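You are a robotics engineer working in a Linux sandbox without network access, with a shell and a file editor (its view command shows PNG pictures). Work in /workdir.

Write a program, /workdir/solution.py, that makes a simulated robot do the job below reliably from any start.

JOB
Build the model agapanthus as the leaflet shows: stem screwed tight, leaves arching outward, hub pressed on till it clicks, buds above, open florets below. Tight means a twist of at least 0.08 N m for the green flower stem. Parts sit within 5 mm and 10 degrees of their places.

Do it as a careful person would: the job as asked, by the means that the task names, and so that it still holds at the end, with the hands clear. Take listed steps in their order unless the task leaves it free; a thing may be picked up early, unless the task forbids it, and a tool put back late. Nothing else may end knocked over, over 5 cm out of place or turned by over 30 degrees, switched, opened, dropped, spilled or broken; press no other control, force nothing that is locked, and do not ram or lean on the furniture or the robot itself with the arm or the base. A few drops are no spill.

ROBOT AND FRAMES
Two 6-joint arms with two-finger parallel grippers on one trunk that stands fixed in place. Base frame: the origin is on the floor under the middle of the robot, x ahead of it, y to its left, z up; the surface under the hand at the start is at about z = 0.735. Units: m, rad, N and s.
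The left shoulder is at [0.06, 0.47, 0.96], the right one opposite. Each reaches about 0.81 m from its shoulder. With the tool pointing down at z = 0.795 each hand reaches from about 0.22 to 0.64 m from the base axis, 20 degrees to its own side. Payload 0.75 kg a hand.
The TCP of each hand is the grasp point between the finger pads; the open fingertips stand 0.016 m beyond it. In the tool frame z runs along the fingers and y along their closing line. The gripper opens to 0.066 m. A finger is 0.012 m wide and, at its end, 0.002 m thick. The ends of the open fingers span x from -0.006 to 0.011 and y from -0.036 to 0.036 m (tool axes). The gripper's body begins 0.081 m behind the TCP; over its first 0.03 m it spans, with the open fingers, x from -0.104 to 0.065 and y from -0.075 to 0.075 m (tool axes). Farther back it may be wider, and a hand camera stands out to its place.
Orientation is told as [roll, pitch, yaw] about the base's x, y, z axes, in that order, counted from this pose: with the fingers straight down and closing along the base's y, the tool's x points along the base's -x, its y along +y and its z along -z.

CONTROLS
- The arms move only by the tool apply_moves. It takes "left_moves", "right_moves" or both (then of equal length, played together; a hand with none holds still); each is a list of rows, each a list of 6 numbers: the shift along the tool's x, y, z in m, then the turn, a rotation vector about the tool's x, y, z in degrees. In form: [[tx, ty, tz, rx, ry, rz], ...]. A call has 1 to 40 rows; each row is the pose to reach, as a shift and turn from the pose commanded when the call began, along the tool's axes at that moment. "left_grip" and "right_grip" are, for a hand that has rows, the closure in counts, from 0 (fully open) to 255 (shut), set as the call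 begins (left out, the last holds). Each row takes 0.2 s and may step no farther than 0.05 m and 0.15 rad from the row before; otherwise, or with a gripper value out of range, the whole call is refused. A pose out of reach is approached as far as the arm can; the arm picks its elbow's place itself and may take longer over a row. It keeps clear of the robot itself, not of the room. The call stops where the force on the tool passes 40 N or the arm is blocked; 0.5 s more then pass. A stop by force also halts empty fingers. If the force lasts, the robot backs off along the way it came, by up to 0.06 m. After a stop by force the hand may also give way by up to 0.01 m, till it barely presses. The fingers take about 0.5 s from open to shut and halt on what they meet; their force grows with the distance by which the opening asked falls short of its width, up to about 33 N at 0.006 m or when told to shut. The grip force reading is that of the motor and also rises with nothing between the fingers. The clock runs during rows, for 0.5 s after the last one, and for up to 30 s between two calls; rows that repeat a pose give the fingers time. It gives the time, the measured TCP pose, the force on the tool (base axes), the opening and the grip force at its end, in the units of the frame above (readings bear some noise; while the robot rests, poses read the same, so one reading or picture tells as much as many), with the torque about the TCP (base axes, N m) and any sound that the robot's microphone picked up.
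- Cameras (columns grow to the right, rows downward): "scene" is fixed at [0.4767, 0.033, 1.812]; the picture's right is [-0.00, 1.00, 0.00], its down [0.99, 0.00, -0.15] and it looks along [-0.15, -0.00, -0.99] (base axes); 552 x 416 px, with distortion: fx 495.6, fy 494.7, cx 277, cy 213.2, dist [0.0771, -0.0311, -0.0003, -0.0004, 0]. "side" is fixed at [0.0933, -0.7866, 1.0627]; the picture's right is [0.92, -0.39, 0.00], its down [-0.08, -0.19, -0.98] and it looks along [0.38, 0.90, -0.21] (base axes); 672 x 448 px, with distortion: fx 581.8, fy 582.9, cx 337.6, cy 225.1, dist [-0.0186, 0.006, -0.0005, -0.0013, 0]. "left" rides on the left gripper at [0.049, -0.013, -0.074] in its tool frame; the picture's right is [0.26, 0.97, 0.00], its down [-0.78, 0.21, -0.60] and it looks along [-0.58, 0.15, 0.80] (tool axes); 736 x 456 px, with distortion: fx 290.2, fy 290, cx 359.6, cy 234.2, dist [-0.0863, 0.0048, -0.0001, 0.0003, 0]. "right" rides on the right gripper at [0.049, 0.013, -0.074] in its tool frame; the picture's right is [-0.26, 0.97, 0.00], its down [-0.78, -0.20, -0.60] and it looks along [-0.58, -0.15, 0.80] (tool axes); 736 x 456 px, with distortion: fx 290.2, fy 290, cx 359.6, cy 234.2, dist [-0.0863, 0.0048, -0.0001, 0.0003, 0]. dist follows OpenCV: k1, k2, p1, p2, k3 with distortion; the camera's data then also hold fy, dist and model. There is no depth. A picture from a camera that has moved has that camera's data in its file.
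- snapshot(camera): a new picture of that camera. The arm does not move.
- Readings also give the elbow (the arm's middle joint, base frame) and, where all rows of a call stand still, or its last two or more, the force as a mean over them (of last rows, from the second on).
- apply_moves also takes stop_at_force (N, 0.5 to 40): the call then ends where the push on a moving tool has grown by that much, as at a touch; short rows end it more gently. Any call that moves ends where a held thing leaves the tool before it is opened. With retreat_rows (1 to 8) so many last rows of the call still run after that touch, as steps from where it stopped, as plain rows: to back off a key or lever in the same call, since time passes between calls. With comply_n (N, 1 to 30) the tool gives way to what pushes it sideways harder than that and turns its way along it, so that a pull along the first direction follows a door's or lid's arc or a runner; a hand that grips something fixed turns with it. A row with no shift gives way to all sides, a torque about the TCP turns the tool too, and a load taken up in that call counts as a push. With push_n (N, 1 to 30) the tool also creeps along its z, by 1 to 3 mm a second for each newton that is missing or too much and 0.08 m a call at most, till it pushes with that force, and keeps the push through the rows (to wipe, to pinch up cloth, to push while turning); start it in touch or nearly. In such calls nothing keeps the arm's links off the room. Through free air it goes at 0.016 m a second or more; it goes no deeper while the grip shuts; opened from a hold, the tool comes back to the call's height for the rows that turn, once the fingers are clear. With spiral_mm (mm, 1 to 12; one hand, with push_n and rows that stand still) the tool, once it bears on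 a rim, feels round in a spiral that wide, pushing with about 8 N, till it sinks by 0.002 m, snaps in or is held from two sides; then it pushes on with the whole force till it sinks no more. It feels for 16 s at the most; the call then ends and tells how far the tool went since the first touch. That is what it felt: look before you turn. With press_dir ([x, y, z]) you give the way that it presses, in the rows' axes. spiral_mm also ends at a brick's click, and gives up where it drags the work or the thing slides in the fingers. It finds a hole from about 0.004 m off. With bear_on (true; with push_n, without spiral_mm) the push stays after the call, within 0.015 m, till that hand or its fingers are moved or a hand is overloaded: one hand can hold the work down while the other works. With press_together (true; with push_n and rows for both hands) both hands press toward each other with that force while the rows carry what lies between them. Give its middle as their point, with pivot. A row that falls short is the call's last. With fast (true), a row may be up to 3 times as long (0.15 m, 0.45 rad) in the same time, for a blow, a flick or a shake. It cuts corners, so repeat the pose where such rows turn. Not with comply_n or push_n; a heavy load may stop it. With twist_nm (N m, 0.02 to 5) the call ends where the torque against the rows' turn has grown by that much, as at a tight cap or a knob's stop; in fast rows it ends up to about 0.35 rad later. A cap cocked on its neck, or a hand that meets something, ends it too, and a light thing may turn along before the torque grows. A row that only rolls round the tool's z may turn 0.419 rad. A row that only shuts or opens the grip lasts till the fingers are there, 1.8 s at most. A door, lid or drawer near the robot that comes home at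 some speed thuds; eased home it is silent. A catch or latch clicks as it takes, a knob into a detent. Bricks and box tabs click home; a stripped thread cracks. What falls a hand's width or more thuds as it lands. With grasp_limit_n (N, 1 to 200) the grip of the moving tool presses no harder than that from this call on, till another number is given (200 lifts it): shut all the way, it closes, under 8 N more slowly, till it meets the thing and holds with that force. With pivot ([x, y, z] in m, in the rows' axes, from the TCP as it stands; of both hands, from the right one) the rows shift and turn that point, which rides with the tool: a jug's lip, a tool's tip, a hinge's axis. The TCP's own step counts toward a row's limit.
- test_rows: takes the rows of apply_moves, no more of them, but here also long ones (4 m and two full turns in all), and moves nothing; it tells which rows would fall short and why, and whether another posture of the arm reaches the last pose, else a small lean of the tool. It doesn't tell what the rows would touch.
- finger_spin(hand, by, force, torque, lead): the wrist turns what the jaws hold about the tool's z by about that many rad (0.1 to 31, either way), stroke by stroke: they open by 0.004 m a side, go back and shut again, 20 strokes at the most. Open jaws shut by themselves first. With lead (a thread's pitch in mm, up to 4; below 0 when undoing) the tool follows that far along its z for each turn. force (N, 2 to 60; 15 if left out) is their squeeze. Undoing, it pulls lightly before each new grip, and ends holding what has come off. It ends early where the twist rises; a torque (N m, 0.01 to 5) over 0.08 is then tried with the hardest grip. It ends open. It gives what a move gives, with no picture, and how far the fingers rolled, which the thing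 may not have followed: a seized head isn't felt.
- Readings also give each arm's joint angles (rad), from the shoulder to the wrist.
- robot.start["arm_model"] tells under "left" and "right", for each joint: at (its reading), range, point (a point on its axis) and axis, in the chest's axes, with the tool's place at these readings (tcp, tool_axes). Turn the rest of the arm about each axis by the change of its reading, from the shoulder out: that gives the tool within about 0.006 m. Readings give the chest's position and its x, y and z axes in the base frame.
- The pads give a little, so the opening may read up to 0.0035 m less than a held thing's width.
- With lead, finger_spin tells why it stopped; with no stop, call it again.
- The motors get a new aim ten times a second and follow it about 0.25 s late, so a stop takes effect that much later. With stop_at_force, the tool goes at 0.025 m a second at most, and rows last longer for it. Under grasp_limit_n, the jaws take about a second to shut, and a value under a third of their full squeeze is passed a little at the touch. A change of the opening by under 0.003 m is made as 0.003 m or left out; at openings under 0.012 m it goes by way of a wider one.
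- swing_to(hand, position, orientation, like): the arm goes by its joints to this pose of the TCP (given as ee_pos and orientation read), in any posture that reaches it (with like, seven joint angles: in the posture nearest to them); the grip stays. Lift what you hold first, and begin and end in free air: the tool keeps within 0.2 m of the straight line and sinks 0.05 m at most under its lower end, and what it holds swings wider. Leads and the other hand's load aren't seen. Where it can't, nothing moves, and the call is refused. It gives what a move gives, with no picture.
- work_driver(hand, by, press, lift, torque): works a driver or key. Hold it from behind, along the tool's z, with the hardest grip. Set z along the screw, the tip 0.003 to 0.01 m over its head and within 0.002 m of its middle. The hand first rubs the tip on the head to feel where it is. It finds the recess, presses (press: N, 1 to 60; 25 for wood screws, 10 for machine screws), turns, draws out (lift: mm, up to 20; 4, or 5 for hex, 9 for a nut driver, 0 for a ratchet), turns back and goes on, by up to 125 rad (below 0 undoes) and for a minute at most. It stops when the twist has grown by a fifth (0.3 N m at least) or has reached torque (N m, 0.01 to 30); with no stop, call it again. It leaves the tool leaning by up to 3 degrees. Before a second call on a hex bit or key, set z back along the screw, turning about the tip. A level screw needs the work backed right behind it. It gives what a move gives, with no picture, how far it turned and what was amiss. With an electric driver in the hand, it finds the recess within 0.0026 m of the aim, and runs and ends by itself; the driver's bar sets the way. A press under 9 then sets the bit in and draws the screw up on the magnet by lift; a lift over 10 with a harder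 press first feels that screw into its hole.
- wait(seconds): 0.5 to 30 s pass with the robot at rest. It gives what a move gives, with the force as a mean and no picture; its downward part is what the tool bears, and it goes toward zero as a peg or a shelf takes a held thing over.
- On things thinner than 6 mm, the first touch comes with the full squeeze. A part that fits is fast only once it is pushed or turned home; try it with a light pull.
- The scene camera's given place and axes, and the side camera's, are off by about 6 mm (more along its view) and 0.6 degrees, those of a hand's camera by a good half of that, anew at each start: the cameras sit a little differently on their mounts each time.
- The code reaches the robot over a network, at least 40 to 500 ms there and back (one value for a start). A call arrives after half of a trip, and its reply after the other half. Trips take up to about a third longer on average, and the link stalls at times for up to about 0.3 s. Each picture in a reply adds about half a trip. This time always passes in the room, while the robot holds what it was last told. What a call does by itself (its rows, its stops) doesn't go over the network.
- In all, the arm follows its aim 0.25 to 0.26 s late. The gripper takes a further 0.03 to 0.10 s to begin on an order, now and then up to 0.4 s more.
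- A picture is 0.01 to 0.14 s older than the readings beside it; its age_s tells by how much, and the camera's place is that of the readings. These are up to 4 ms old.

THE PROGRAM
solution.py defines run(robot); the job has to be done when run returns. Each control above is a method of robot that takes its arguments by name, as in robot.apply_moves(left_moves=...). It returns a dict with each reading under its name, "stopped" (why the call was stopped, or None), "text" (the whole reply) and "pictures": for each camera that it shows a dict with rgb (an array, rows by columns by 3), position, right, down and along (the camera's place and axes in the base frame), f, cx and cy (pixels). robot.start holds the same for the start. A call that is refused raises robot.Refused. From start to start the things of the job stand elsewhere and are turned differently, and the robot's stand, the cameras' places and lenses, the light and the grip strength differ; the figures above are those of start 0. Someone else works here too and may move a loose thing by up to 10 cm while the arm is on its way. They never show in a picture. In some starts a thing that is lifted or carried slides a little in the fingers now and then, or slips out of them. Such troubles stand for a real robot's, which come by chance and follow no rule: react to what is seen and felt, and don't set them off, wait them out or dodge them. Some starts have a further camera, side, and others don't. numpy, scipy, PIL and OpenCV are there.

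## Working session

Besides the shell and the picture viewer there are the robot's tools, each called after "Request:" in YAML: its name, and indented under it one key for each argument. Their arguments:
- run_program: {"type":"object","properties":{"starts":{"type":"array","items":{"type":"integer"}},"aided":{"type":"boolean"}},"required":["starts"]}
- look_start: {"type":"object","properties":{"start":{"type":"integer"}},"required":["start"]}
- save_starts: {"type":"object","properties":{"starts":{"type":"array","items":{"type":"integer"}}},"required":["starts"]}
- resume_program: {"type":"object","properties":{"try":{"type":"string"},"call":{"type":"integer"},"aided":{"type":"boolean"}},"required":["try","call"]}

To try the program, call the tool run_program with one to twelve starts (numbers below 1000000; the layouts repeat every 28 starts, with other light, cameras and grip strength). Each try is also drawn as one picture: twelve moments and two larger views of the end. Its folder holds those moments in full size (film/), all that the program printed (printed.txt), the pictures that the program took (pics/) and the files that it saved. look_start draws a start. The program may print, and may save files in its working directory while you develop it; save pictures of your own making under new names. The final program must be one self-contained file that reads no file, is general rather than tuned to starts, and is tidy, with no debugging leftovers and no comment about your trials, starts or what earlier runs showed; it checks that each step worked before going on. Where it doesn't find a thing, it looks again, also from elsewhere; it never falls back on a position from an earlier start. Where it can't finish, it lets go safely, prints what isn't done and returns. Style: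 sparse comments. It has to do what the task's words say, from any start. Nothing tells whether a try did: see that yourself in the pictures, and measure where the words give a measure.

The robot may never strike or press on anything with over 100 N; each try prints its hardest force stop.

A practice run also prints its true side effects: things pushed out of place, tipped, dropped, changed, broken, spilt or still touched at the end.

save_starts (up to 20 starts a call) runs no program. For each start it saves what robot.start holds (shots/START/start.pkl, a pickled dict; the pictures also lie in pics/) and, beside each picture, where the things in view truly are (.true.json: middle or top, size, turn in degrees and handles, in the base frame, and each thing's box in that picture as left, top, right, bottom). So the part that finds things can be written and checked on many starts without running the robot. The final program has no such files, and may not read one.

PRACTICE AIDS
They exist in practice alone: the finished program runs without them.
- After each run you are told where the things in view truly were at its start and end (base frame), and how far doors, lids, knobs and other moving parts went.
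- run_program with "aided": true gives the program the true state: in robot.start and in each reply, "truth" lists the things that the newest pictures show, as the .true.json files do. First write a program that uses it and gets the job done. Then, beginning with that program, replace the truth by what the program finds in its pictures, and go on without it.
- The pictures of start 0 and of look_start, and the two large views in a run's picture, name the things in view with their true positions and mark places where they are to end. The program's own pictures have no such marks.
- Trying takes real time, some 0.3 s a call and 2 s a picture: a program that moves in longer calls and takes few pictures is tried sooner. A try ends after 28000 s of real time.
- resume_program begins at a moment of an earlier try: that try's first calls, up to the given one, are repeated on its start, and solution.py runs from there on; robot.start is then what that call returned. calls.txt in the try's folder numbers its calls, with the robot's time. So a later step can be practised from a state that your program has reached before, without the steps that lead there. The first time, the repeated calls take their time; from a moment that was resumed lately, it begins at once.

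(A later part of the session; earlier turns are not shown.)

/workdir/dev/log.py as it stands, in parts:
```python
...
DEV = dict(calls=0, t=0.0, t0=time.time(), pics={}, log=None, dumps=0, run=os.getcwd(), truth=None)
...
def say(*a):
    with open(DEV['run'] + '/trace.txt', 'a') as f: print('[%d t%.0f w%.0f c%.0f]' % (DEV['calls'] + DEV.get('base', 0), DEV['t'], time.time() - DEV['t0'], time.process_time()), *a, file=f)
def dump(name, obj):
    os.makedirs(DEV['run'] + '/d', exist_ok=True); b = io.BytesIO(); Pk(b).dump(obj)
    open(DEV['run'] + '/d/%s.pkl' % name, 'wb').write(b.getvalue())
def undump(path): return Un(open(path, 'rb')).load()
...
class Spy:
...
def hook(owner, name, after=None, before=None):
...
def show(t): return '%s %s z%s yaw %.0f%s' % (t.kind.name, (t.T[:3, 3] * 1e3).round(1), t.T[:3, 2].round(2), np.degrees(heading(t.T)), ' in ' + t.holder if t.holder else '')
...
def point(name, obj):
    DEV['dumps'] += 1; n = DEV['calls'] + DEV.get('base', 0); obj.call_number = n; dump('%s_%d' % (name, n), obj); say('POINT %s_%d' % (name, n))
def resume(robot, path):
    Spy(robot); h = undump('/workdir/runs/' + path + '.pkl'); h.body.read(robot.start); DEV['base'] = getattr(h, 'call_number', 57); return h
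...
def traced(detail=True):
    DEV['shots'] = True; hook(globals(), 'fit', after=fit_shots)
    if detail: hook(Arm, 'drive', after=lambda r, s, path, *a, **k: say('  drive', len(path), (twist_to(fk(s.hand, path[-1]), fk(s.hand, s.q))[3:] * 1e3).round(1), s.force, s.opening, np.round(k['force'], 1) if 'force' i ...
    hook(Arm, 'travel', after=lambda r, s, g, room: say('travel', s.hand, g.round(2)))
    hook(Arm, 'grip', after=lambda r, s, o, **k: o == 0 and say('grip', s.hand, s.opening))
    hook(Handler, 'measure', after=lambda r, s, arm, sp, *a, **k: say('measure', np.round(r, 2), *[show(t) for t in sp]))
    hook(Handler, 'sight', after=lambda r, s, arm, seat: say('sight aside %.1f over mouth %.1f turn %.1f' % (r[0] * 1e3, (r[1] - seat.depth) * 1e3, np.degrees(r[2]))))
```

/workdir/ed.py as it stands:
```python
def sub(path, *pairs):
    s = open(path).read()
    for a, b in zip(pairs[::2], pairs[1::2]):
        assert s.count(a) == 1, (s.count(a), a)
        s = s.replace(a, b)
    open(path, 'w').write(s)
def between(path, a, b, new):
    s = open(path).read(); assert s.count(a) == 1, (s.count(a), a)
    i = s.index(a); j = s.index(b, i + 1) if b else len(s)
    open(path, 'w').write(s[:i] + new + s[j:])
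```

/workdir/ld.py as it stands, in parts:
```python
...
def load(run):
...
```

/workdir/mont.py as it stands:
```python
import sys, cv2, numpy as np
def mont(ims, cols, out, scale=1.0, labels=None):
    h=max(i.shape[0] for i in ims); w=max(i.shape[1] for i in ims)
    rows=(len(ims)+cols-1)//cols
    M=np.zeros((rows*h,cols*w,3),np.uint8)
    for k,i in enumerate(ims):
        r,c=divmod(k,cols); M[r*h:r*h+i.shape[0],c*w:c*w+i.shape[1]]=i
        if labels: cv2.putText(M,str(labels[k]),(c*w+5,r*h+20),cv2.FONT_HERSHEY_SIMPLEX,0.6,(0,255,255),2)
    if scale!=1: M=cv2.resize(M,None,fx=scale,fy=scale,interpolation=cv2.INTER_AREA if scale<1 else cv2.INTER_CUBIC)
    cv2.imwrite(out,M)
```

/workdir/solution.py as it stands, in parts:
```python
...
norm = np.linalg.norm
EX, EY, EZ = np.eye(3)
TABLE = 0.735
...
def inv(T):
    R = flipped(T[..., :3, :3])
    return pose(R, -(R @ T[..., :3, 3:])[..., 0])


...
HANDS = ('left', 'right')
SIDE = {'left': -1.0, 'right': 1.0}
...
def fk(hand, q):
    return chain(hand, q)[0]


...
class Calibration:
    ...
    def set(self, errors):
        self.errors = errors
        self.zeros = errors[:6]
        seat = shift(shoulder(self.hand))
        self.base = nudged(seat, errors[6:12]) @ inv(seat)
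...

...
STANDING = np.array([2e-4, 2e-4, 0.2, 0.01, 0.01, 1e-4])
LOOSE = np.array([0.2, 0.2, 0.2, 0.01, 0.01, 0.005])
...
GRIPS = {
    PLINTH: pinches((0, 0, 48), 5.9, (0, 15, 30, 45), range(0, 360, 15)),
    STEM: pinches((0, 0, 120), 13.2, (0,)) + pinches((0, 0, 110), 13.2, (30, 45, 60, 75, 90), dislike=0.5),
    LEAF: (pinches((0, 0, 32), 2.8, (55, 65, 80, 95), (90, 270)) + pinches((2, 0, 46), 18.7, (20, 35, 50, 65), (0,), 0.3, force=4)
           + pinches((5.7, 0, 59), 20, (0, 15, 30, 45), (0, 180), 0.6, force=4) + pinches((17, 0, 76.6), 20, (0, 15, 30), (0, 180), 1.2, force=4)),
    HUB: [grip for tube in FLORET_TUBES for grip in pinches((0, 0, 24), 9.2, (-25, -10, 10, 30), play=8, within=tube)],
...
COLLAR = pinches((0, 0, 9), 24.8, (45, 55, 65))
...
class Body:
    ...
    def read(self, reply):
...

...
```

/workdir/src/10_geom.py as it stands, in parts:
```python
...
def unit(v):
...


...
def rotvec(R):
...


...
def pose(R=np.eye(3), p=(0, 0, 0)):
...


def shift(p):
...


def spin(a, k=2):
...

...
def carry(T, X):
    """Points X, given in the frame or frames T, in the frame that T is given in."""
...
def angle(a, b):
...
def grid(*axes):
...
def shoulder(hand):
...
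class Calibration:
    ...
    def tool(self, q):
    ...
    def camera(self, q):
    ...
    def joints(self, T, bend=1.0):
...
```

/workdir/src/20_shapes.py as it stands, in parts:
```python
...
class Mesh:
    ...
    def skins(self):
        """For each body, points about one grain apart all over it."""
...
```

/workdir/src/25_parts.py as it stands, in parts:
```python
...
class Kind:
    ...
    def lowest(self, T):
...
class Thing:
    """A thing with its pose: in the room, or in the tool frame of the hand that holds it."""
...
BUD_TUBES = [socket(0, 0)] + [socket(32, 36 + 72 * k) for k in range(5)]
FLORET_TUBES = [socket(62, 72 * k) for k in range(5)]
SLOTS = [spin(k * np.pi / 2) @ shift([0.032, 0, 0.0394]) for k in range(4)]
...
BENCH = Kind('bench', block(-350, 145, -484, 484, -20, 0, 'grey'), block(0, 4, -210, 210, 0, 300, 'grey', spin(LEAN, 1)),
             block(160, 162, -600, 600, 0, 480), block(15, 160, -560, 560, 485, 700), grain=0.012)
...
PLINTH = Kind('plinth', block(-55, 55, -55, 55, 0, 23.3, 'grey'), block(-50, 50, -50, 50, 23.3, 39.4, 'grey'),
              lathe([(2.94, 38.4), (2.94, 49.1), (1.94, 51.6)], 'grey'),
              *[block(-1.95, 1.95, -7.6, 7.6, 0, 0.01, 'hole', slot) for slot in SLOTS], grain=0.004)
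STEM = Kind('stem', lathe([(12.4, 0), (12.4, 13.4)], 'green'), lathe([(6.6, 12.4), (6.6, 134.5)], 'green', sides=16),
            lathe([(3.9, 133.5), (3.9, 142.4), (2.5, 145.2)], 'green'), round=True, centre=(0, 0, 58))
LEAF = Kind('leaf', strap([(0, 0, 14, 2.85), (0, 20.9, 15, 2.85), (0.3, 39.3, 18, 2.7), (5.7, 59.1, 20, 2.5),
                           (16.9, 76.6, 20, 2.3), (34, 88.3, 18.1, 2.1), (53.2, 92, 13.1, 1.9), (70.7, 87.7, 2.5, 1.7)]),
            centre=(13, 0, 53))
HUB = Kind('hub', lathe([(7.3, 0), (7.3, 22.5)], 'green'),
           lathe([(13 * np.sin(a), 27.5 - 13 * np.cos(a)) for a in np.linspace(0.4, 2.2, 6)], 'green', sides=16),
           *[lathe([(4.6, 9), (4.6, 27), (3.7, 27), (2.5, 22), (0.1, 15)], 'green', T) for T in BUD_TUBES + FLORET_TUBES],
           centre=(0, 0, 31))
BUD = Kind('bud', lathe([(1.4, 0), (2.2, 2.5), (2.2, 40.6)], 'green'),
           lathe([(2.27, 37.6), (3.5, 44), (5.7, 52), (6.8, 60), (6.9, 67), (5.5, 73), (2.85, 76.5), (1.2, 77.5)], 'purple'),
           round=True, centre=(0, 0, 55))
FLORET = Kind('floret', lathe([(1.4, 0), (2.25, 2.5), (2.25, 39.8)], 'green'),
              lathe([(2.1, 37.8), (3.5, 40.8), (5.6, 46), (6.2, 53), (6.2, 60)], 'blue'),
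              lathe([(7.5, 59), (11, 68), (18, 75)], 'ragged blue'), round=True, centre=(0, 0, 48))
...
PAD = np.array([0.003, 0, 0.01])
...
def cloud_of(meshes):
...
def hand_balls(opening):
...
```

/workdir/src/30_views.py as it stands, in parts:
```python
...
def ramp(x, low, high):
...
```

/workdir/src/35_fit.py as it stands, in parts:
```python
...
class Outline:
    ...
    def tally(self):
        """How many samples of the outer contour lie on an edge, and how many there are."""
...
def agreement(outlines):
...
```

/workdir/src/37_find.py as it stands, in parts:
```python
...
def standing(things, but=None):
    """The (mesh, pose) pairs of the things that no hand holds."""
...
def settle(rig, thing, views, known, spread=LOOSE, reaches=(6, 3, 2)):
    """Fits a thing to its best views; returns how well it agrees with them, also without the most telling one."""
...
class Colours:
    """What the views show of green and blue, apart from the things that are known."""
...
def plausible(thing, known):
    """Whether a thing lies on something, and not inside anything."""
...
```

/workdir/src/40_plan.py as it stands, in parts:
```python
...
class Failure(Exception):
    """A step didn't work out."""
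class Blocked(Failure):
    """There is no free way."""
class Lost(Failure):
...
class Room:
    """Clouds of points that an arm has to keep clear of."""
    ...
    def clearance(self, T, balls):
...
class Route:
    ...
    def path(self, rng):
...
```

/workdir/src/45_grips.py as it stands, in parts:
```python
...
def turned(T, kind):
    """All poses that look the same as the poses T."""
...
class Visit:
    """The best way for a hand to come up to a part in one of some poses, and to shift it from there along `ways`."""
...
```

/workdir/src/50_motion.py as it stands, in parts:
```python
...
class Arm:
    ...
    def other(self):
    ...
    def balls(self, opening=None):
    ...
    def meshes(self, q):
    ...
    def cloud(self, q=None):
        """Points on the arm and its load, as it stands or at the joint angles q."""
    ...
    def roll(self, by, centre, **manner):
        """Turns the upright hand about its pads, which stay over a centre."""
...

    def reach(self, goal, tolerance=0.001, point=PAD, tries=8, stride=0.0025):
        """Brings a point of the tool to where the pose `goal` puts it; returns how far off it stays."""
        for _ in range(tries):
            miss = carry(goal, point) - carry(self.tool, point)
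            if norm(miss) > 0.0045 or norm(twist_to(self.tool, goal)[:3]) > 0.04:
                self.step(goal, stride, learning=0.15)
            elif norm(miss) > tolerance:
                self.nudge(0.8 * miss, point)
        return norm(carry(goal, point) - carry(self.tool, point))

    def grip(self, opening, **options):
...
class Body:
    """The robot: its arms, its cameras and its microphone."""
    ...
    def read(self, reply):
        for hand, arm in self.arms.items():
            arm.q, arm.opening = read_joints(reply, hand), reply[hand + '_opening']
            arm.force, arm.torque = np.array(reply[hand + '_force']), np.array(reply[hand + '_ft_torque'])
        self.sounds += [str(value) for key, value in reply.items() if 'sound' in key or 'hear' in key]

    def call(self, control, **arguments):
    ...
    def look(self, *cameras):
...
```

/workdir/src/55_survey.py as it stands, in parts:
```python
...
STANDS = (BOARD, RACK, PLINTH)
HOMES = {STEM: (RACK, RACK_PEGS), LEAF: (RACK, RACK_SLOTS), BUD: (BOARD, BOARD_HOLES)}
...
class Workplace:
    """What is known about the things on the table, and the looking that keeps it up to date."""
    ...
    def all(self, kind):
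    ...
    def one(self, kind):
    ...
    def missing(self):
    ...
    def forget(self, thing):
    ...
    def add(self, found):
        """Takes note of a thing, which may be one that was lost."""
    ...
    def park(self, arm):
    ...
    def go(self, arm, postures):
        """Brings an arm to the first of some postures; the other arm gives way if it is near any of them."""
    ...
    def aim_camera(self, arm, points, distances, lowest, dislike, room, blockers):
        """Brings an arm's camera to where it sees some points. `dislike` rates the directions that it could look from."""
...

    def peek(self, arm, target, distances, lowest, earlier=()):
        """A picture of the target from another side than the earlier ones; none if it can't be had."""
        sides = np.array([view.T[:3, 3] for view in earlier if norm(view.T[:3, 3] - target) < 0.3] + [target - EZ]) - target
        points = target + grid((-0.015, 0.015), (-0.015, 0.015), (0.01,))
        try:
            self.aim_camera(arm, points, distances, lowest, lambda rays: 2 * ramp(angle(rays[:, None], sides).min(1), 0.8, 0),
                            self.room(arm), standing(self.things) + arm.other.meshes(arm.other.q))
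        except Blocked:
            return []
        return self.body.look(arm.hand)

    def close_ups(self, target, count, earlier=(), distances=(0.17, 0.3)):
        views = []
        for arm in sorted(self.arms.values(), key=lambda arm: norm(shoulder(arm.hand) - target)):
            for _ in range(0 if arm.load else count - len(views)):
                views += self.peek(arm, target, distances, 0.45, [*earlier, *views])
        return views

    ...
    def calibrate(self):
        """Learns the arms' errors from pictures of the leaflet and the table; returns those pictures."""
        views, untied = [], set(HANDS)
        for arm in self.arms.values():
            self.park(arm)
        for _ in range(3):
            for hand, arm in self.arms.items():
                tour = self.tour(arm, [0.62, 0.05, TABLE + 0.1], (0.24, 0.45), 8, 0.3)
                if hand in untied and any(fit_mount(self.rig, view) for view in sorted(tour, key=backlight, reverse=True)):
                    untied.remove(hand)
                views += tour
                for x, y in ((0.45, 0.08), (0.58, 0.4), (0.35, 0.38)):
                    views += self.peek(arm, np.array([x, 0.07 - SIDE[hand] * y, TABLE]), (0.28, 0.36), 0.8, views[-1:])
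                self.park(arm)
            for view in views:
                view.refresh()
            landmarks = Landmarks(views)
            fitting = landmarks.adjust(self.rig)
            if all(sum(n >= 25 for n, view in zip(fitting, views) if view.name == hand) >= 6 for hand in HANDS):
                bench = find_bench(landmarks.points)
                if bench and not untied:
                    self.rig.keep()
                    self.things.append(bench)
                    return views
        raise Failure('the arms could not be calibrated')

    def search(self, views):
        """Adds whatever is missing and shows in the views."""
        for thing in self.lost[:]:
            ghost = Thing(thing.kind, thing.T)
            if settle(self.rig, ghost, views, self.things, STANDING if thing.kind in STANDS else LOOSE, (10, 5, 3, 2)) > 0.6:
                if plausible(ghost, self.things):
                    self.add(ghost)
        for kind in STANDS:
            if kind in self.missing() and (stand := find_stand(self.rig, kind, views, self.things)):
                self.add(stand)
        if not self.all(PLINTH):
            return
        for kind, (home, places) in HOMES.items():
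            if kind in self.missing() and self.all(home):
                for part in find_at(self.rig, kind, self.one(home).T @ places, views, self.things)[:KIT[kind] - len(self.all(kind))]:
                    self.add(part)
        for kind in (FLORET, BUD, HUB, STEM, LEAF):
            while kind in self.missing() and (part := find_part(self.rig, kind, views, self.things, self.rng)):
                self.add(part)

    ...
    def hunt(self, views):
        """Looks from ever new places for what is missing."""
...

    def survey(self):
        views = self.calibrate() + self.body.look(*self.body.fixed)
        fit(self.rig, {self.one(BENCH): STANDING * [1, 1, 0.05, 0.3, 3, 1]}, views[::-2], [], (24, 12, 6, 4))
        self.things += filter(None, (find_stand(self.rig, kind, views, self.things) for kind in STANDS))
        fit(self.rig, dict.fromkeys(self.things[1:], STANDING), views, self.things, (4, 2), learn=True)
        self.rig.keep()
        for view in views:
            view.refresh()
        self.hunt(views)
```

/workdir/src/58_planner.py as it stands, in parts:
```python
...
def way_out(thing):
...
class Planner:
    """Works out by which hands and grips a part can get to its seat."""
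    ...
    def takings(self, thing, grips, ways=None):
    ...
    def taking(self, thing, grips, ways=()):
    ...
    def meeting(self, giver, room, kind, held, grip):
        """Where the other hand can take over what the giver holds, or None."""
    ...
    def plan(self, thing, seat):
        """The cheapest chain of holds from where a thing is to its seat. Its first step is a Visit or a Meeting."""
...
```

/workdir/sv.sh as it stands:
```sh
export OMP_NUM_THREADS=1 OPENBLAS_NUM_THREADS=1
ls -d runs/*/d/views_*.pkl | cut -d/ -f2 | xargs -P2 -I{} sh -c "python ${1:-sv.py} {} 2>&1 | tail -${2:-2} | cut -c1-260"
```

```bash
cd /workdir && cat > src/60_handle.py <<'EOF'


# ---------------------------------------------------------------- handling

AT_REST = np.array([0.03, 0.03, 0.03, 0.002, 0.002, 0.0005])
UPRIGHT = np.array([0.002, 0.002, 0.03, 0.002, 0.002, 0.0005])
IN_HAND = np.array([0.03, 0.15, 0.03, 0.005, 0.001, 0.005])


class Seat:
    """Where a part belongs: its equally good poses on its base, how deep it goes in, and how much of that takes force."""

    def __init__(self, name, kind, base, poses, depth, tight=0.0):
        self.name, self.kind, self.base, self.depth, self.tight = name, kind, base, depth, tight
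        self.local = turned(poses, kind)
        self.part = None

    @property
    def poses(self):
        return self.base.T @ self.local

    @property
    def T(self):
        return self.base.T @ self.local[0]

    def offset(self, T):
        """How far a part at the pose T is from home: aside, along the axis, and turned."""
        local = inv(self.poses) @ T
        turn = angle(local[0, :3, 2], EZ) if self.kind.round else norm(rotvec(local[:, :3, :3]), axis=1).min()
        return norm(local[0, :2, 3]), local[0, 2, 3], turn

    def holds(self, thing):
        aside, height, turn = self.offset(thing.T)
        return aside < 0.003 and -0.004 < height < self.tight + 0.003 and turn < 0.21

    def fill(self, thing):
        self.part = thing
        self.base.riders += (thing,)

    def vacate(self):
        self.base.riders = tuple(rider for rider in self.base.riders if rider is not self.part)
        self.part = None


class Handler:
    """Takes parts up and brings them to their seats, under the eyes of both hands."""

    def __init__(self, place):
        self.place, self.body, self.rig, self.arms, self.rng = place, place.body, place.rig, place.arms, place.rng
        self.planner = Planner(place)

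    def where(self, thing):
        return self.arms[thing.holder].tool @ thing.T if thing.holder else thing.T

    def fit(self, spreads, views, reaches):
        """Fits things to views, the last of which shows the arms as they stand."""
        outlines = fit(self.rig, spreads, views, self.place.things, reaches)
        for arm in self.arms.values():
            arm.correction = views[-1].stations[arm.hand].tool @ inv(arm.calibration.tool(arm.q))
        return outlines

    def measure(self, spreads, views):
        """Brings the poses of things up to date, or tells which of them is gone."""
        before = {thing: thing.T for thing in self.place.things}
        for reaches in ((10, 5, 3, 2), (28, 14, 7, 4, 2)):
            outlines = self.fit(spreads, views, reaches)
            doubtful = [thing for thing in spreads if agreement(outlines[thing]) < (0.55 if reaches[0] < 20 else 0.4)]
            if not doubtful:
                return
            for thing, T in before.items():
                thing.T = T
            for thing in doubtful:
                if thing.holder and reaches[0] < 20:
                    self.find_load(self.arms[thing.holder], views[-2:])
        raise Lost(doubtful[-1])

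    def find_load(self, arm, views):
        """Measures how the load lies between the pads, where it may have slid and swung."""
        thing, results = arm.load, []
        if arm.opening < 0.0008:
            raise Lost(thing)
        slips = self.rng.normal(size=(1500, 3)) * [0.005, 0.3, 0.005] * self.rng.uniform(0.1, 2, (1500, 1))
        guesses = shift(PAD) @ spin(slips[:, 1], 1) @ shift(slips * [1, 0, 1] - PAD) @ thing.T
        likeness = Colours(views, []).likeness(thing.kind, views[-1].stations[arm.hand].tool @ guesses, views)
        for thing.T in [thing.T, *guesses[np.argsort(-likeness)[:6]]]:
            lines = self.fit({thing: IN_HAND}, views, (24, 12, 6, 3, 2))[thing]
            found, expected = np.sum([line.tally() for line in lines], 0)
            results.append((found - 0.3 * expected, agreement(lines), thing.T))
            if agreement(lines) > 0.65:
                break
        _, score, thing.T = max(results, key=lambda result: result[0])
        if score < 0.35:
            thing.T = inv(arm.hold.tool)
            raise Lost(thing)

    def watch(self, arm, mouth, postures):
        """Brings the other hand's camera to where it sees a mouth and what enters it, across the arm's own line of sight."""
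        points = carry(mouth, np.r_[grid((-0.007, 0.007), (-0.007, 0.007), (0.001,)), np.outer(np.arange(0.002, 0.04, 0.007), EZ)])
        across = unit(np.cross(mouth[:3, 2], arm.calibration.camera(postures[-1])[:3, 3] - mouth[:3, 3]))
        self.place.aim_camera(arm.other, points, (0.13, 0.26), 0.35 if mouth[2, 3] < TABLE + 0.1 else 0.0,
                              lambda rays: 0.8 / (0.25 + np.abs(rays @ across)), self.place.room(more=[arm.cloud(q) for q in postures]),
                              standing(self.place.things) + arm.meshes(postures[-1]))

    def approach(self, arm, thing, grip, views=(), short=0.0):
        """Brings the hand round a thing by sight. If that fails, it backs off."""
        spread = IN_HAND if thing.holder else UPRIGHT if thing.kind is PLINTH else LOOSE if views else AT_REST
        cameras, views = HANDS if thing.holder else [arm.hand], list(views)
        arm.grip(min(grip.opening, arm.opening))
        self.place.go(arm, arm.calibration.joints(self.where(thing) @ grip.tool @ APPROACH)[0])
        arm.grip(grip.opening)
        with self.way_back(arm):
            for back, stride in ((0.015, 0.005), (short, 0.002)):
                views += self.body.look(*cameras)
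                self.measure({thing: spread}, views)
                goal = self.where(thing) @ grip.tool
                if thing.holder and Room([cloud_of(arm.other.meshes(arm.other.q))]).clearance(goal, arm.balls()) < 0:
                    raise Failure('the %s has shifted in the hand' % thing.kind.name)
                arm.reach(goal @ shift(-back * EZ), 0.0012, tries=4, stride=stride)

    @contextmanager
    def way_back(self, arm):
        start = arm.tool
        try:
            yield
        except Failure:
            arm.step(start, 0.003)
            raise

    def close(self, arm, thing, grip):
        arm.hold = grip
        arm.grip(0, grasp_limit_n=grip.force)
        if not max(grip.width - 0.007, 0.0008) < arm.opening < grip.width + 0.003:
            raise Failure('the fingers missed the %s' % thing.kind.name)

    def bear(self, arm, thing):
        thing.T, thing.holder, arm.load = inv(arm.hold.tool), arm.hand, thing
        thing.mesh = SQUEEZED_LEAF if arm.hold.force == GENTLY else thing.kind.mesh

    def release(self, arm):
        thing, hold, arm.load, arm.hold = arm.load, arm.hold, None, None
        if thing:
            thing.T, thing.holder, thing.mesh = arm.tool @ thing.T, None, thing.kind.mesh
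        arm.grip(max(hold.opening, arm.opening + 0.006 * bool(hold.width)))
        arm.step(arm.tool @ APPROACH[0], 0.004)

    def take(self, thing, visit):
        arm, at_home = visit.arm, thing.kind in HOMES and thing.T[2, 2] > 0.99
        views = [] if at_home else self.place.peek(arm, thing.centre, (0.16, 0.24), 0.45, [arm.calibration.camera(visit.postures[0])])
        if views:
            self.measure({thing: AT_REST}, views)
        self.approach(arm, thing, visit.grip, views)
        self.close(arm, thing, visit.grip)
        lifted = shift(0.04 * way_out(thing)) @ arm.tool
        self.bear(arm, thing)
        arm.step(lifted, 0.004)
        self.find_load(arm, self.body.look(arm.hand))

    def hand_over(self, giver, meeting):
        thing, taker = giver.load, giver.other
        self.place.go(giver, meeting.posture)
        self.approach(taker, thing, meeting.grip)
        self.close(taker, thing, meeting.grip)
        giver.load = None
        self.bear(taker, thing)
        self.release(giver)
        self.find_load(taker, self.body.look(*HANDS))

    def sight(self, arm, seat):
        """Measures the load and its seat in both hands' pictures."""
        self.measure({arm.load: IN_HAND, seat.base: UPRIGHT}, self.body.look(*HANDS))
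        return seat.offset(self.where(arm.load))

    def insert(self, seat, visit):
        """Sets the load into the mouth of its seat, lets it down, and checks that it sits there once it is let go."""
        arm, thing = visit.arm, visit.arm.load

        def above(height):
            return seat.poses[visit.choice] @ shift(height * EZ) @ inv(thing.T)

        def enter():
            for height, tolerance, tries in ((0.007, 0.001, 4), (0.002, 0.0005, 8)):
                self.sight(arm, seat)
                if self.place.room(arm).clearance(above(seat.tight), hand_balls(arm.opening)) < -0.001:
                    raise Failure('the %s has shifted in the hand' % thing.kind.name)
                arm.reach(above(seat.depth + height), tolerance, thing.T[:3, 3], tries)
            for _ in range(3):
                arm.step(above(seat.depth - 0.004), 0.002)
                aside, height, _ = self.sight(arm, seat)
                if aside > 0.002 or height < seat.depth - 0.0025:
                    break
            if aside < 0.002 and height < seat.depth - 0.0025:
                return True
            arm.step(shift((seat.depth + 0.007 - height) * seat.T[:3, 2]) @ arm.tool)
            return False

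        self.watch(arm, seat.T @ shift(seat.depth * EZ), visit.postures[::2])
        self.measure({seat.base: UPRIGHT}, self.body.look(arm.other.hand))
        self.place.go(arm, visit.postures[-1])
        with self.way_back(arm):
            if not any(enter() for _ in range(4)):
                raise Failure('the %s does not go into its seat' % seat.name)
            heights = [np.inf, np.inf, seat.offset(self.where(thing))[1]]
            while heights[-1] > seat.tight + 0.0008 and heights[-1] < heights[-3] - 0.0008:
                arm.step(above(max(heights[-1] - 0.005, seat.tight - 0.001)), 0.002)
                heights.append(self.sight(arm, seat)[1])
        self.release(arm)
        self.measure({seat.base: UPRIGHT, thing: LOOSE}, self.body.look(*HANDS))
        if not seat.holds(thing):
            raise Failure('the %s does not sit right' % seat.name)

    def bring(self, thing, seat, step):
        """Carries out a plan from its first step on, planning anew each time the thing is in a new hold."""
        for _ in range(5):
            if step is None:
                self.put_down(self.arms[thing.holder])
                break
            if not thing.holder:
                self.take(thing, step)
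            elif isinstance(step, Meeting):
                self.hand_over(self.arms[thing.holder], step)
            else:
                return self.insert(seat, step)
            step = self.planner.plan(thing, seat).first
        raise Failure('the %s could not be got into a fitting hold' % seat.name)

    def put_down(self, arm, clear_of=()):
        """Lays the load on a free part of the table, where it has to be found again."""
        thing, room = arm.load, self.place.room(more=clear_of)
        rests = spin(self.rng.uniform(0, 2 * np.pi, 1500)) @ self.rng.choice(thing.kind.rests, 1500)
        parts = np.r_[rests, pose(Rotation.random(1500, self.rng).as_matrix())]
        spots = carry(self.place.one(BENCH).T, self.rng.uniform([-0.27, -0.38, 0.0], [-0.06, 0.38, 0.0], (3000, 3)))
        parts = shift((spots - carry(parts, thing.kind.centre)) * [1, 1, 0]) @ parts
        parts[:, 2, 3] += TABLE + 0.003 - thing.kind.lowest(parts)
        others = cKDTree(np.concatenate([cloud_of(standing(self.place.things, self.place.one(BENCH))), *clear_of])[:, :2])
        space = others.query(spots[:, :2])[0]
        for chosen in (np.argsort(-space[:1500])[:150], np.nonzero(space > thing.mesh.radius)[0], np.argsort(-space)[:900]):
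            if len(chosen) and np.isfinite((visit := Visit(arm, room, arm.hold._replace(tool=inv(thing.T)), parts[chosen], [0.03 * EZ])).cost):
                self.place.go(arm, visit.postures[::-1])
                arm.step(arm.calibration.tool(visit.postures[-2]))
                self.release(arm)
                return self.place.forget(thing)
        raise Blocked('there is no place to put the %s down' % thing.kind.name)
EOF
cat > e_.py <<'EOF'
from ed import *
sub('src/55_survey.py', '''from another side than the earlier ones; none if it can't be had."""
        sides = np.array([view.T[:3, 3] for view in earlier if norm(view.T[:3, 3] - target) < 0.3] + [target - EZ]) - target''',
'''from another side than some other camera poses; none if it can't be had."""
        sides = np.array([T[:3, 3] for T in others if norm(T[:3, 3] - target) < distances[1] + 0.03] + [target - EZ]) - target''',
"distances, lowest, earlier=()):", "distances, lowest, others=()):", "0.45, [*earlier, *views])", "0.45, [view.T for view in (*earlier, *views)])",
"0.8, views[-1:])", "0.8, [arm.calibration.camera(arm.q)])")
EOF
python e_.py
```

```text
(no output)
```

```bash
cd /workdir && cat > src/70_task.py <<'EOF'


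# ----------------------------------------------------------------- the job

ORDER = (STEM, LEAF, HUB, BUD, FLORET)


class Builder:
    """Goes through the leaflet's steps, and checks and mends the work as it goes."""

    def __init__(self, place):
        self.place, self.body, self.arms = place, place.body, place.arms
        self.handler = Handler(place)
        self.planner = self.handler.planner
        self.plinth, hub = place.one(PLINTH), place.one(HUB)
        in_line_with_a_leaf = spin(np.radians(np.arange(0, 360, 18)))
        self.seats = [
            Seat('stem', STEM, self.plinth, shift(0.04 * EZ), 0.0116, 0.0041),
            *[Seat('leaf', LEAF, self.plinth, slot @ shift(-0.02 * EZ), 0.02) for slot in SLOTS],
            Seat('hub', HUB, self.plinth, shift(0.1742 * EZ) @ in_line_with_a_leaf, 0.011, 0.001),
            *[Seat('bud', BUD, hub, tube @ shift(0.014 * EZ), 0.013) for tube in BUD_TUBES],
            *[Seat('floret', FLORET, hub, tube @ shift(0.014 * EZ), 0.013) for tube in FLORET_TUBES]]
        self.fasteners, self.fastened = {STEM: self.screw, HUB: self.press}, set()

    def done(self, seat):
        return seat.part and (seat.kind not in self.fasteners or seat in self.fastened)

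    def vacate(self, seat):
        for other in self.seats:
            if other.part and other.base is seat.part:
                self.place.forget(other.part)
                other.vacate()
        self.fastened.discard(seat)
        seat.vacate()

    def plinth_moves(self):
        """Ways to slide the plinth within reach and clear of the rest, best first."""
        bench = self.place.one(BENCH)
        moves = grid(np.arange(-20, 10), np.arange(-16, 17), (0,)) / 100
        spots = self.plinth.T[:3, 3] + moves
        near, far = np.sort([norm(spots[:, :2] - shoulder(hand)[:2], axis=1) for hand in HANDS], 0)
        to_leaflet = -carry(inv(bench.T), spots)[:, 0]
        others = cKDTree(cloud_of(standing(set(self.place.things) - {bench, *self.plinth.stack}))[:, :2])
        costs = (4 * norm(moves, axis=1) + 12 * ramp(near, 0.5, 0.6) ** 2 + 3 * ramp(far, 0.6, 0.8) ** 2
                 + 3 * ramp(others.query(spots[:, :2])[0], 0.18, 0.06) ** 2 + 3 * ramp(to_leaflet, 0.27, 0.12) ** 2 + ramp(to_leaflet, 0.22, 0.27))
        rim = carry(self.plinth.T, self.plinth.mesh.skins[0][::15])
        for k in np.argsort(costs):
            gaps = others.query((rim + np.linspace(0, moves[k], 20)[:, None])[..., :2])[0].min(1)
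            if to_leaflet[k] < 0.265 and gaps.min() >= min(gaps[0], 0.012):
                yield moves[k]

    def bring_plinth_near(self):
        for move in itertools.islice(self.plinth_moves(), 0, 40, 4):
            if norm(move) < 0.025:
                return
            with suppress(Blocked):
                visit = self.planner.taking(self.plinth, STUD, np.linspace(0, move, 4)[1:])
                self.handler.approach(visit.arm, self.plinth, visit.grip)
                self.handler.close(visit.arm, self.plinth, visit.grip)
                self.plinth.move(shift(visit.arm.drag(move)) @ self.plinth.T)
                self.handler.release(visit.arm)
                return self.handler.measure({self.plinth: STANDING}, self.body.look(visit.arm.hand))

    def screw(self, seat):
        """Runs the stem down by its shaft till the fingers slip, then tightens it by its wider collar."""
        stem, handler = seat.part, self.handler
        visit = self.planner.taking(stem, SHAFT)
        arm, heights, twists = visit.arm, [np.inf, np.inf], [0]
        handler.watch(arm, stem.T, visit.postures[::2])
        handler.approach(arm, stem, visit.grip)
        arm.hold = visit.grip
        while True:
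            arm.grip(visit.grip.opening)
            arm.roll(-2.8 - SIDE[arm.hand] * arm.q[5], seat.T[:3, 3])
            handler.measure({stem: LOOSE, self.plinth: STANDING}, self.body.look(*HANDS))
            heights.append(seat.offset(stem.T)[1])
            if not seat.holds(stem):
                raise Lost(stem)
            if heights[-1] > heights[-3] - 0.0005 or heights[-1] < 0.0012 and np.mean(twists) > 0.08:
                break
            arm.reach(pose(arm.tool[:3, :3], carry(seat.T @ visit.grip.tool, PAD) + heights[-1] * EZ) @ shift(-PAD), 0.0015)
            handler.close(arm, stem, visit.grip)
            centre, twists = carry(arm.tool, PAD), []
            for _ in range(4):
                arm.roll(1.4, centre, force=-EZ)
                twists.append(-arm.torque @ arm.tool[:3, 2])
        handler.release(arm)
        if heights[-1] > 0.0015:
            raise Failure('the stem does not run down its thread')
        visit = self.planner.taking(stem, COLLAR)
        handler.approach(visit.arm, stem, visit.grip)
        handler.close(visit.arm, stem, visit.grip)
        for tool in stem.T @ spin(-np.arange(0.1, 0.45, 0.1)) @ inv(stem.T) @ visit.arm.tool:
            visit.arm.step(tool)
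        handler.release(visit.arm)

    def press(self, seat):
        """Pushes on the top of the hub with shut fingers, harder and harder, till it clicks."""
        hub, visit = seat.part, self.planner.taking(seat.part, CROWN)
        arm, heard = visit.arm, len(self.body.sounds)
        self.handler.watch(arm, hub.T @ shift(0.03 * EZ), visit.postures)
        self.handler.approach(arm, hub, visit.grip, self.body.look(arm.other.hand), short=0.004)
        arm.hold = visit.grip
        for force in (3, 8, 13, 17, 21, 25, 29):
            arm.step(hub.T @ visit.grip.tool, 0.002, force=-force * EZ)
            if self.body.sounds[heard:]:
                break
        self.handler.release(arm)
        if not self.body.sounds[heard:]:
            raise Failure('the hub did not click')

    def install(self, seat):
        seated = [other.part for other in self.seats]
        loose = [thing for thing in self.place.all(seat.kind) if thing not in seated]
        for thing in loose:
            if not seat.part and not thing.holder and seat.holds(thing):
                seat.fill(thing)
        for arm in self.arms.values():
            if arm.load and (seat.part or arm.load.kind is not seat.kind):
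                self.handler.put_down(arm)
                self.place.review()
        if not seat.part:
            plans = {thing: self.planner.plan(thing, seat) for thing in [thing for thing in loose if thing.holder] or loose}
            if not plans:
                raise Failure('no %s is at hand' % seat.kind.name)
            thing = min(plans, key=lambda thing: plans[thing].cost)
            if not (plans[thing].first or thing.holder):
                raise Blocked('no %s can be brought to its seat' % seat.kind.name)
            self.handler.bring(thing, seat, plans[thing].first)
            seat.fill(thing)
        if not self.done(seat):
            self.fasteners[seat.kind](seat)
            self.fastened.add(seat)

    def inspect(self):
        """Looks at the model from both sides, and frees the seats whose parts don't sit in them."""
        centres, views = np.array([thing.centre for thing in self.plinth.stack]), []
        for arm in self.arms.values():
            for _ in range(0 if arm.load else 2):
                views += self.place.peek(arm, (centres.min(0) + centres.max(0)) / 2, (0.26, 0.34), 0.3, [view.T for view in views])
        if len(views) < 2:
            raise Blocked('the model cannot be looked at')
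        self.handler.measure({self.plinth: STANDING}, views)
        for seat in self.seats:
            if thing := seat.part:
                seen = self.place.confirm(thing, views, 0.35)
                if not (seen and seat.holds(thing)):
                    self.vacate(seat)
                if not seen:
                    self.place.forget(thing)
        if self.place.lost:
            self.place.review()

    def free_hands(self):
        """Opens and draws back hands that have lost their load or were closed on something else."""
        for arm in self.arms.values():
            thing = arm.load
            if arm.hold and (not thing or arm.opening < 0.0008):
                self.handler.release(arm)
                if thing:
                    self.place.forget(thing)

    def recover(self, trouble):
        self.body.call('wait', seconds=1.0)
        self.free_hands()
        doubted = [trouble.thing] if isinstance(trouble, Lost) else []
        if doubted and trouble.thing.holder:
            self.handler.put_down(self.arms[trouble.thing.holder])
        if doubted or self.place.missing():
            self.place.review(doubted)
            self.inspect()

    def persist(self, step, *arguments, tries=8):
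        """Tries a step till it works, putting things right in between."""
        trouble = None
        for _ in range(tries):
            try:
                if trouble:
                    self.recover(trouble)
                return step(*arguments)
            except Failure as failure:
                print('Setback:', failure)
                trouble = failure
        with suppress(Failure):
            self.free_hands()

    def build(self):
        self.persist(self.bring_plinth_near)
        for stage in range(len(ORDER)):
            for _ in range(3):
                due = [seat for seat in self.seats if seat.kind in ORDER[:stage + 1] and not self.done(seat)]
                if not due:
                    break
                for seat in sorted(due, key=lambda seat: (ORDER.index(seat.kind), seat.T[2, 2] < 0.99, -seat.T[0, 3])):
                    if all(self.done(other) for other in self.seats[:self.seats.index(seat)] if other.kind in self.fasteners):
                        self.persist(self.install, seat)
                self.persist(self.inspect, tries=3)

    def finish(self):
        for arm in self.arms.values():
            with suppress(Failure):
                if arm.load:
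                    self.handler.put_down(arm)
        for arm in [*self.arms.values()] * 2:
            with suppress(Failure):
                self.place.park(arm)
        undone = [seat.name for seat in self.seats if not self.done(seat)]
        print('Not done: ' + ', '.join(undone) if undone else 'The agapanthus is built.')


def run(robot):
    try:
        place = Workplace(Body(robot))
        place.survey()
        builder = Builder(place)
    except Failure as failure:
        print('Nothing is built:', failure)
        return
    builder.build()
    builder.finish()
EOF
cat > e_.py <<'EOF'
from ed import *
sub('src/50_motion.py', "    def reach(self, goal,", '''    def drag(self, move):
        """Slides a heavy thing over the table, taking up a part of its weight; returns how far it came."""
        start, pull, length = self.tool, 1.0, norm(move)
        for _ in range(60):
            done = (self.tool[:3, 3] - start[:3, 3]) @ unit(move)
            if done > length - 0.004:
                break
            ahead = min(0.012, length - done)
            self.step(shift((done + ahead) * unit(move)) @ start, 0.004, force=pull * unit(move) + 5 * EZ)
            made = (self.tool[:3, 3] - start[:3, 3]) @ unit(move) - done
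            pull = np.clip(pull + 0.7 * np.clip(1 - made / ahead, -1, 1), 0, 10)
        self.step(self.tool)
        return (self.tool[:3, 3] - start[:3, 3]) * [1, 1, 0]

    def reach(self, goal,''',
"        self.sounds += [str(value) for key, value in reply.items() if 'sound' in key or 'hear' in key]\n", "        self.sounds += filter(None, [reply.get('heard')])\n")
between('src/55_survey.py', "    def search(self, views):", "        for kind in STANDS:", '''    def confirm(self, thing, views, least):
        """Whether the views show a thing about where it was; if so, its pose is brought up to date."""
        before = thing.T
        if settle(self.rig, thing, views, self.things, STANDING if thing.kind in STANDS else LOOSE, (10, 5, 3, 2)) > least:
            return True
        thing.move(before)
        return False

    def search(self, views):
        """Adds whatever is missing and shows in the views."""
        for ghost in [Thing(thing.kind, thing.T) for thing in self.lost]:
            if self.confirm(ghost, views, 0.6) and plausible(ghost, self.things):
                self.add(ghost)
''')
sub('src/55_survey.py', "    def survey(self):", '''    def review(self, doubted=()):
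        """Looks again at everything around things that are lost or in doubt, and then for what is missing."""
        for arm in self.arms.values():
            with suppress(Blocked):
                self.park(arm)
        views, spots = self.body.look(*self.body.fixed), []
        for thing in [*doubted, *self.lost]:
            if all(norm(thing.centre[:2] - spot) > 0.1 for spot in spots):
                spots.append(thing.centre[:2])
                views += self.close_ups(np.r_[spots[-1], TABLE + 0.03], 3, distances=(0.3, 0.42), lowest=0.65)
        riders = [rider for thing in self.things for rider in thing.riders]
        for thing in self.things[1:]:
            if not thing.holder and thing not in riders and any(norm(thing.centre[:2] - spot) < 0.15 for spot in spots):
                if not self.confirm(thing, views, 0.5):
                    self.forget(thing)
        self.hunt(views)

    def survey(self):''', "distances=(0.17, 0.3)):", "distances=(0.2, 0.32), lowest=0.45):", "distances, 0.45, [view.T", "distances, lowest, [view.T")
EOF
python e_.py
cat > dry.py <<'EOF'
from off import *
import sys
def world(run):
    p = 'runs/%s/d/world.pkl' % run
    if not os.path.exists(p):
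        h = undump(glob.glob('runs/%s/d/views_*.pkl' % run)[0]); w = h.place
        w.calibrate = lambda: h.views; w.body.look = lambda *a: []; w.hunt = w.search
        w.survey(); del w.calibrate, w.body.look, w.hunt
        DEV['run'] = 'runs/' + run; dump('world', w)
    return undump(p)
def idx(thing, g): return int(np.argmin([abs(x.tool[2] - g.tool[2]).sum() if thing.kind.round else abs(x.tool - g.tool).sum() for x in GRIPS[thing.kind]]))
def dry(w, name):
    t0 = time.time(); b = Builder(w); out = []; P = b.planner
    for move in itertools.islice(b.plinth_moves(), 0, 40, 4):
        if norm(move) < 0.025: move = 0 * move; break
        with suppress(Blocked): P.taking(b.plinth, STUD, np.linspace(0, move, 4)[1:]); break
    else: out.append('NOSLIDE'); move = 0 * move
    b.plinth.move(shift(move) @ b.plinth.T); out.append('to %s by %s' % (b.plinth.T[:2, 3].round(2), move[:2]))
    for kind in ORDER:
        out.append('\n   ' + kind.name if kind is BUD else kind.name)
        for seat in sorted([s for s in b.seats if s.kind is kind], key=lambda seat: (seat.T[2, 2] < 0.99, -seat.T[0, 3])):
            plans = {t: P.plan(t, seat) for t in w.all(kind) if t not in b.plinth.stack}; t = min(plans, key=lambda t: plans[t].cost); step = plans[t].first; s = ''
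            for _ in range(5):
                if step is None: s += 'FAIL'; break
                if isinstance(step, Visit) and t.holder: s += '(%.1f/%.1f)' % (plans[t].cost, step.cost); break
                arm = step.arm if isinstance(step, Visit) else w.arms[t.holder].other
                arm.hold = step.grip; arm.other.load = None; b.handler.bear(arm, t); s += arm.hand[0].upper() + str(idx(t, step.grip))
                step = P.plan(t, seat).first
            for a in w.arms.values(): a.load = a.hold = None
            if step is None and not t.holder: s += str(t.centre[:2].round(2)) if not any(np.isfinite(v.cost) for v in P.takings(t, GRIPS[kind]).values()) else ''
            t.holder = None; t.T = seat.poses[step.choice if isinstance(step, Visit) else 0]; seat.fill(t); out.append(s)
            for g in {STEM: (SHAFT, COLLAR), HUB: (CROWN,)}.get(kind, ()):
                try: v = P.taking(t, g); out.append('%s%.1f' % (v.arm.hand[0], v.cost))
                except Blocked: out.append('FAILfasten')
    print(name, 'cpu %.0f' % (time.time() - t0), *out)
if __name__ == '__main__':
    for run in sys.argv[1:]: dry(world(run), run)
EOF
sh sv.sh dry.py 3
```

```text
028_start0 cpu 14 to [ 0.35 -0.03] by [-0.15 -0.07] stem R0(0.0/0.0) r0.0 r1.7 leaf R14(1.3/0.2) FAIL R14(1.0/0.0) R9(0.8/0.3) hub R5(0.3/0.1) r0.0 
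   bud L6(1.0/0.0) L7(1.2/0.1) L5(0.9/0.1) L8(1.3/0.1) L5(0.8/0.0) L6(1.1/0.1) floret L5(1.8/0.4) L10R2(5.1/0.4) L5(3.5/0.5) FAIL[0.58 0.26] FAIL[0.56 0.17]
028_start1 cpu 14 to [ 0.43 -0.13] by [-0.03 -0.08] stem R0(0.0/0.0) r0.0 r1.7 leaf R20(1.7/0.4) R14(1.3/0.2) R14(1.4/0.3) R14(0.9/0.1) hub R0(1.4/0.1) r0.0 
   bud L1(1.2/0.2) L1(1.4/0.1) L5R3(3.2/0.4) L6(1.2/0.1) L8(2.9/1.7) L6(1.2/0.2) floret R7(1.9/0.5) L5(1.3/0.5) L5R3(4.0/0.8) L10R4(3.7/1.9) L0(4.2/1.0)
028_start2 cpu 15 to [0.32 0.1 ] by [-0.08 -0.04] stem R1(0.3/0.0) l0.0 l1.7 leaf FAIL R14(1.2/0.2) FAIL R16(1.0/0.2) hub R0(1.1/0.0) l0.0 
   bud L5(0.8/0.0) L6(1.1/0.0) L5(0.9/0.1) L7(1.1/0.0) L5(0.8/0.0) L5(0.9/0.1) floret L5(1.4/0.4) L5(2.7/0.9) L5(2.5/0.4) L6(2.9/0.4) R7(6.4/3.4)
028_start3 cpu 17 to [0.43 0.02] by [-0.05 -0.03] stem R1(0.4/0.0) FAILfasten r1.9 leaf R1(2.0/1.1) R14(1.1/0.1) FAIL R9(0.8/0.2) hub R5(0.3/0.0) l0.0 
   bud L6(1.1/0.1) L8(1.3/0.2) L6(1.1/0.1) L8(1.4/0.2) L5(0.8/0.0) L6(1.1/0.1) floret L5(1.9/0.4) R5(4.1/0.4) L5(2.1/0.5) L5(2.1/0.3) L5(2.8/0.6)
028_start4 cpu 14 to [ 0.37 -0.07] by [-0.09 -0.02] stem R0(0.0/0.0) r0.0 r1.7 leaf R14(1.3/0.4) R20(1.7/0.4) R14(1.2/0.1) R9(0.8/0.3) hub R15(0.4/0.1) r0.0 
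   bud L7(1.1/0.0) R7(1.4/0.1) L6(1.1/0.1) L8(1.8/0.6) L5(0.8/0.0) L7(1.2/0.1) floret L5(1.2/0.4) L10R4(3.8/2.4) L5(4.4/1.5) L6(1.9/0.5) L5(6.2/2.8)
028_start5 cpu 14 to [ 0.35 -0.05] by [-0.1  0. ] stem R0(0.0/0.0) r0.0 l1.6 leaf R20(1.9/0.5) R14(1.3/0.2) R14(1.3/0.2) R14(0.9/0.1) hub R5(0.4/0.1) r0.0 
   bud L6(1.2/0.2) L6(1.1/0.1) L8(1.3/0.1) L5(0.8/0.0) L8(1.4/0.2) L6(1.1/0.1) floret L5(1.1/0.3) L6(1.8/0.5) L9FAIL L5(3.5/0.5) L10R2(5.2/0.8)
```

```bash
cd /workdir
cat > e_.py <<'EOF'
from ed import *
between('dev/log.py', "    hook(Handler, 'measure'", None, '''    hook(Handler, 'fit', after=lambda r, s, sp, *a, **k: say('measure', np.round([agreement(r[t]) for t in sp], 2), *[show(t) for t in sp]))
    hook(Handler, 'sight', after=lambda r, s, arm, seat: say('sight aside %.1f over mouth %.1f turn %.1f' % (r[0] * 1e3, (r[1] - seat.depth) * 1e3, np.degrees(r[2]))))
    hook(Seat, 'holds', after=lambda r, s, t: s.offset(t.T)[0] < 0.02 and say('HOLDS', r, s.name, (np.array(s.offset(t.T)) * [1e3, 1e3, 57.3]).round(1)))
    def gi(t, g): return int(np.argmin([abs(x.tool[2] - g.tool[2]).sum() if t.kind.round else abs(x.tool - g.tool).sum() for x in GRIPS[t.kind]]))
    hook(Handler, 'take', before=lambda s, t, v: say('TAKE', show(t), v.arm.hand, gi(t, v.grip), round(v.cost, 1)))
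    hook(Handler, 'hand_over', before=lambda s, a, m: say('PASS', a.hand, gi(a.load, m.grip), fk(a.hand, m.posture)[:3, 3].round(2)))
    hook(Handler, 'insert', before=lambda s, seat, v: say('INSERT', seat.name, v.arm.hand, round(v.cost, 1)))
    hook(Handler, 'put_down', before=lambda s, a, *x, **k: say('PUTDOWN', a.hand))
    hook(Workplace, 'forget', before=lambda s, t: say('FORGET', show(t)))
    hook(Workplace, 'add', before=lambda s, t: s.lost and say('ADD', show(t)))
    hook(Workplace, 'confirm', after=lambda r, s, t, *a: say('confirm', r, round(DEV['settle'], 2), show(t)))
    hook(globals(), 'settle', after=lambda r, *a, **k: DEV.update(settle=r))
    hook(Workplace, 'close_ups', before=lambda s, t, *a, **k: say('CLOSEUPS', t.round(3), [k.name for k in s.missing()]))
    hook(Arm, 'roll', after=lambda r, s, by, c, **k: k and say('  twist %.3f' % (-s.torque @ s.tool[:3, 2])))
''')
EOF
python e_.py
cat > dev/full.py <<'EOF'
_print = print
def print(*a): _print(*a); say('PRINT', *a)
def truths(b, when):
    DEV['robot'].snapshot(camera='scene'); pickle.dump(DEV['truth'], open('truth_%s.pkl' % when, 'wb'))
def _bget(s): return {k: v for k, v in vars(s).items() if k != 'fasteners'}
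def _bset(s, d): vars(s).update(d); s.fasteners = {STEM: s.screw, HUB: s.press}
Builder.__getstate__, Builder.__setstate__ = _bget, _bset
Planner.__getstate__ = lambda s: {'place': s.place}
def instrument():
    traced(); DEV['shots'] = False
    def before(s, seat): DEV['shots'] = True; point('%s%d' % (seat.name, s.seats.index(seat)), s)
    hook(Builder, 'install', before=before)
    hook(Builder, 'bring_plinth_near', before=lambda s: (DEV.update(shots=True), point('plinth', s)))
    hook(Builder, 'recover', before=lambda s, t: (setattr(s, 'trouble', (type(t).__name__, getattr(t, 'thing', None))), point('recover', s)))
    hook(Builder, 'finish', after=lambda r, s: point('end', s))
    hook(Workplace, 'hunt', before=lambda s, v: dump('hunt_%d' % (DEV['calls'] + DEV.get('base', 0)), (s, v)))
_run = run
def run(robot):
    instrument()
    if not RESUME: return _run(Spy(robot))
    b = resume(robot, RESUME); b.planner.__init__(b.place); b.bring_plinth_near = (lambda: None) if 'plinth' not in RESUME else b.bring_plinth_near
    if 'probe' in globals(): return probe(b)
    if 'recover' in RESUME:
        DEV['shots'] = True; kind, thing = b.trouble
        with suppress(Failure): b.recover(Lost(thing) if thing else Failure())
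    b.build(); b.finish()
EOF
cat > build.py <<'EOF'
import sys, glob
names = [a for a in sys.argv[1:] if '/' not in a]; res = [a for a in sys.argv[1:] if '/' in a]
files = sorted(glob.glob('/workdir/src/*.py')) + ['/workdir/dev/%s.py' % n for n in names]
open('/workdir/solution.py', 'w').write(''.join(open(f).read() for f in files) + ('RESUME = %r\n' % (res[0] if res else None) if names else ''))
compile(open('/workdir/solution.py').read(), 'solution.py', 'exec')
EOF
sed -i "s/def _bget(s): return {k: v for k, v in vars(s).items() if k != 'fasteners'}/def _bget(s): return {k: v for k, v in vars(s).items() if k not in ('fasteners', 'bring_plinth_near')}/" dev/full.py
python build.py log full
```

```text
(no output)
```

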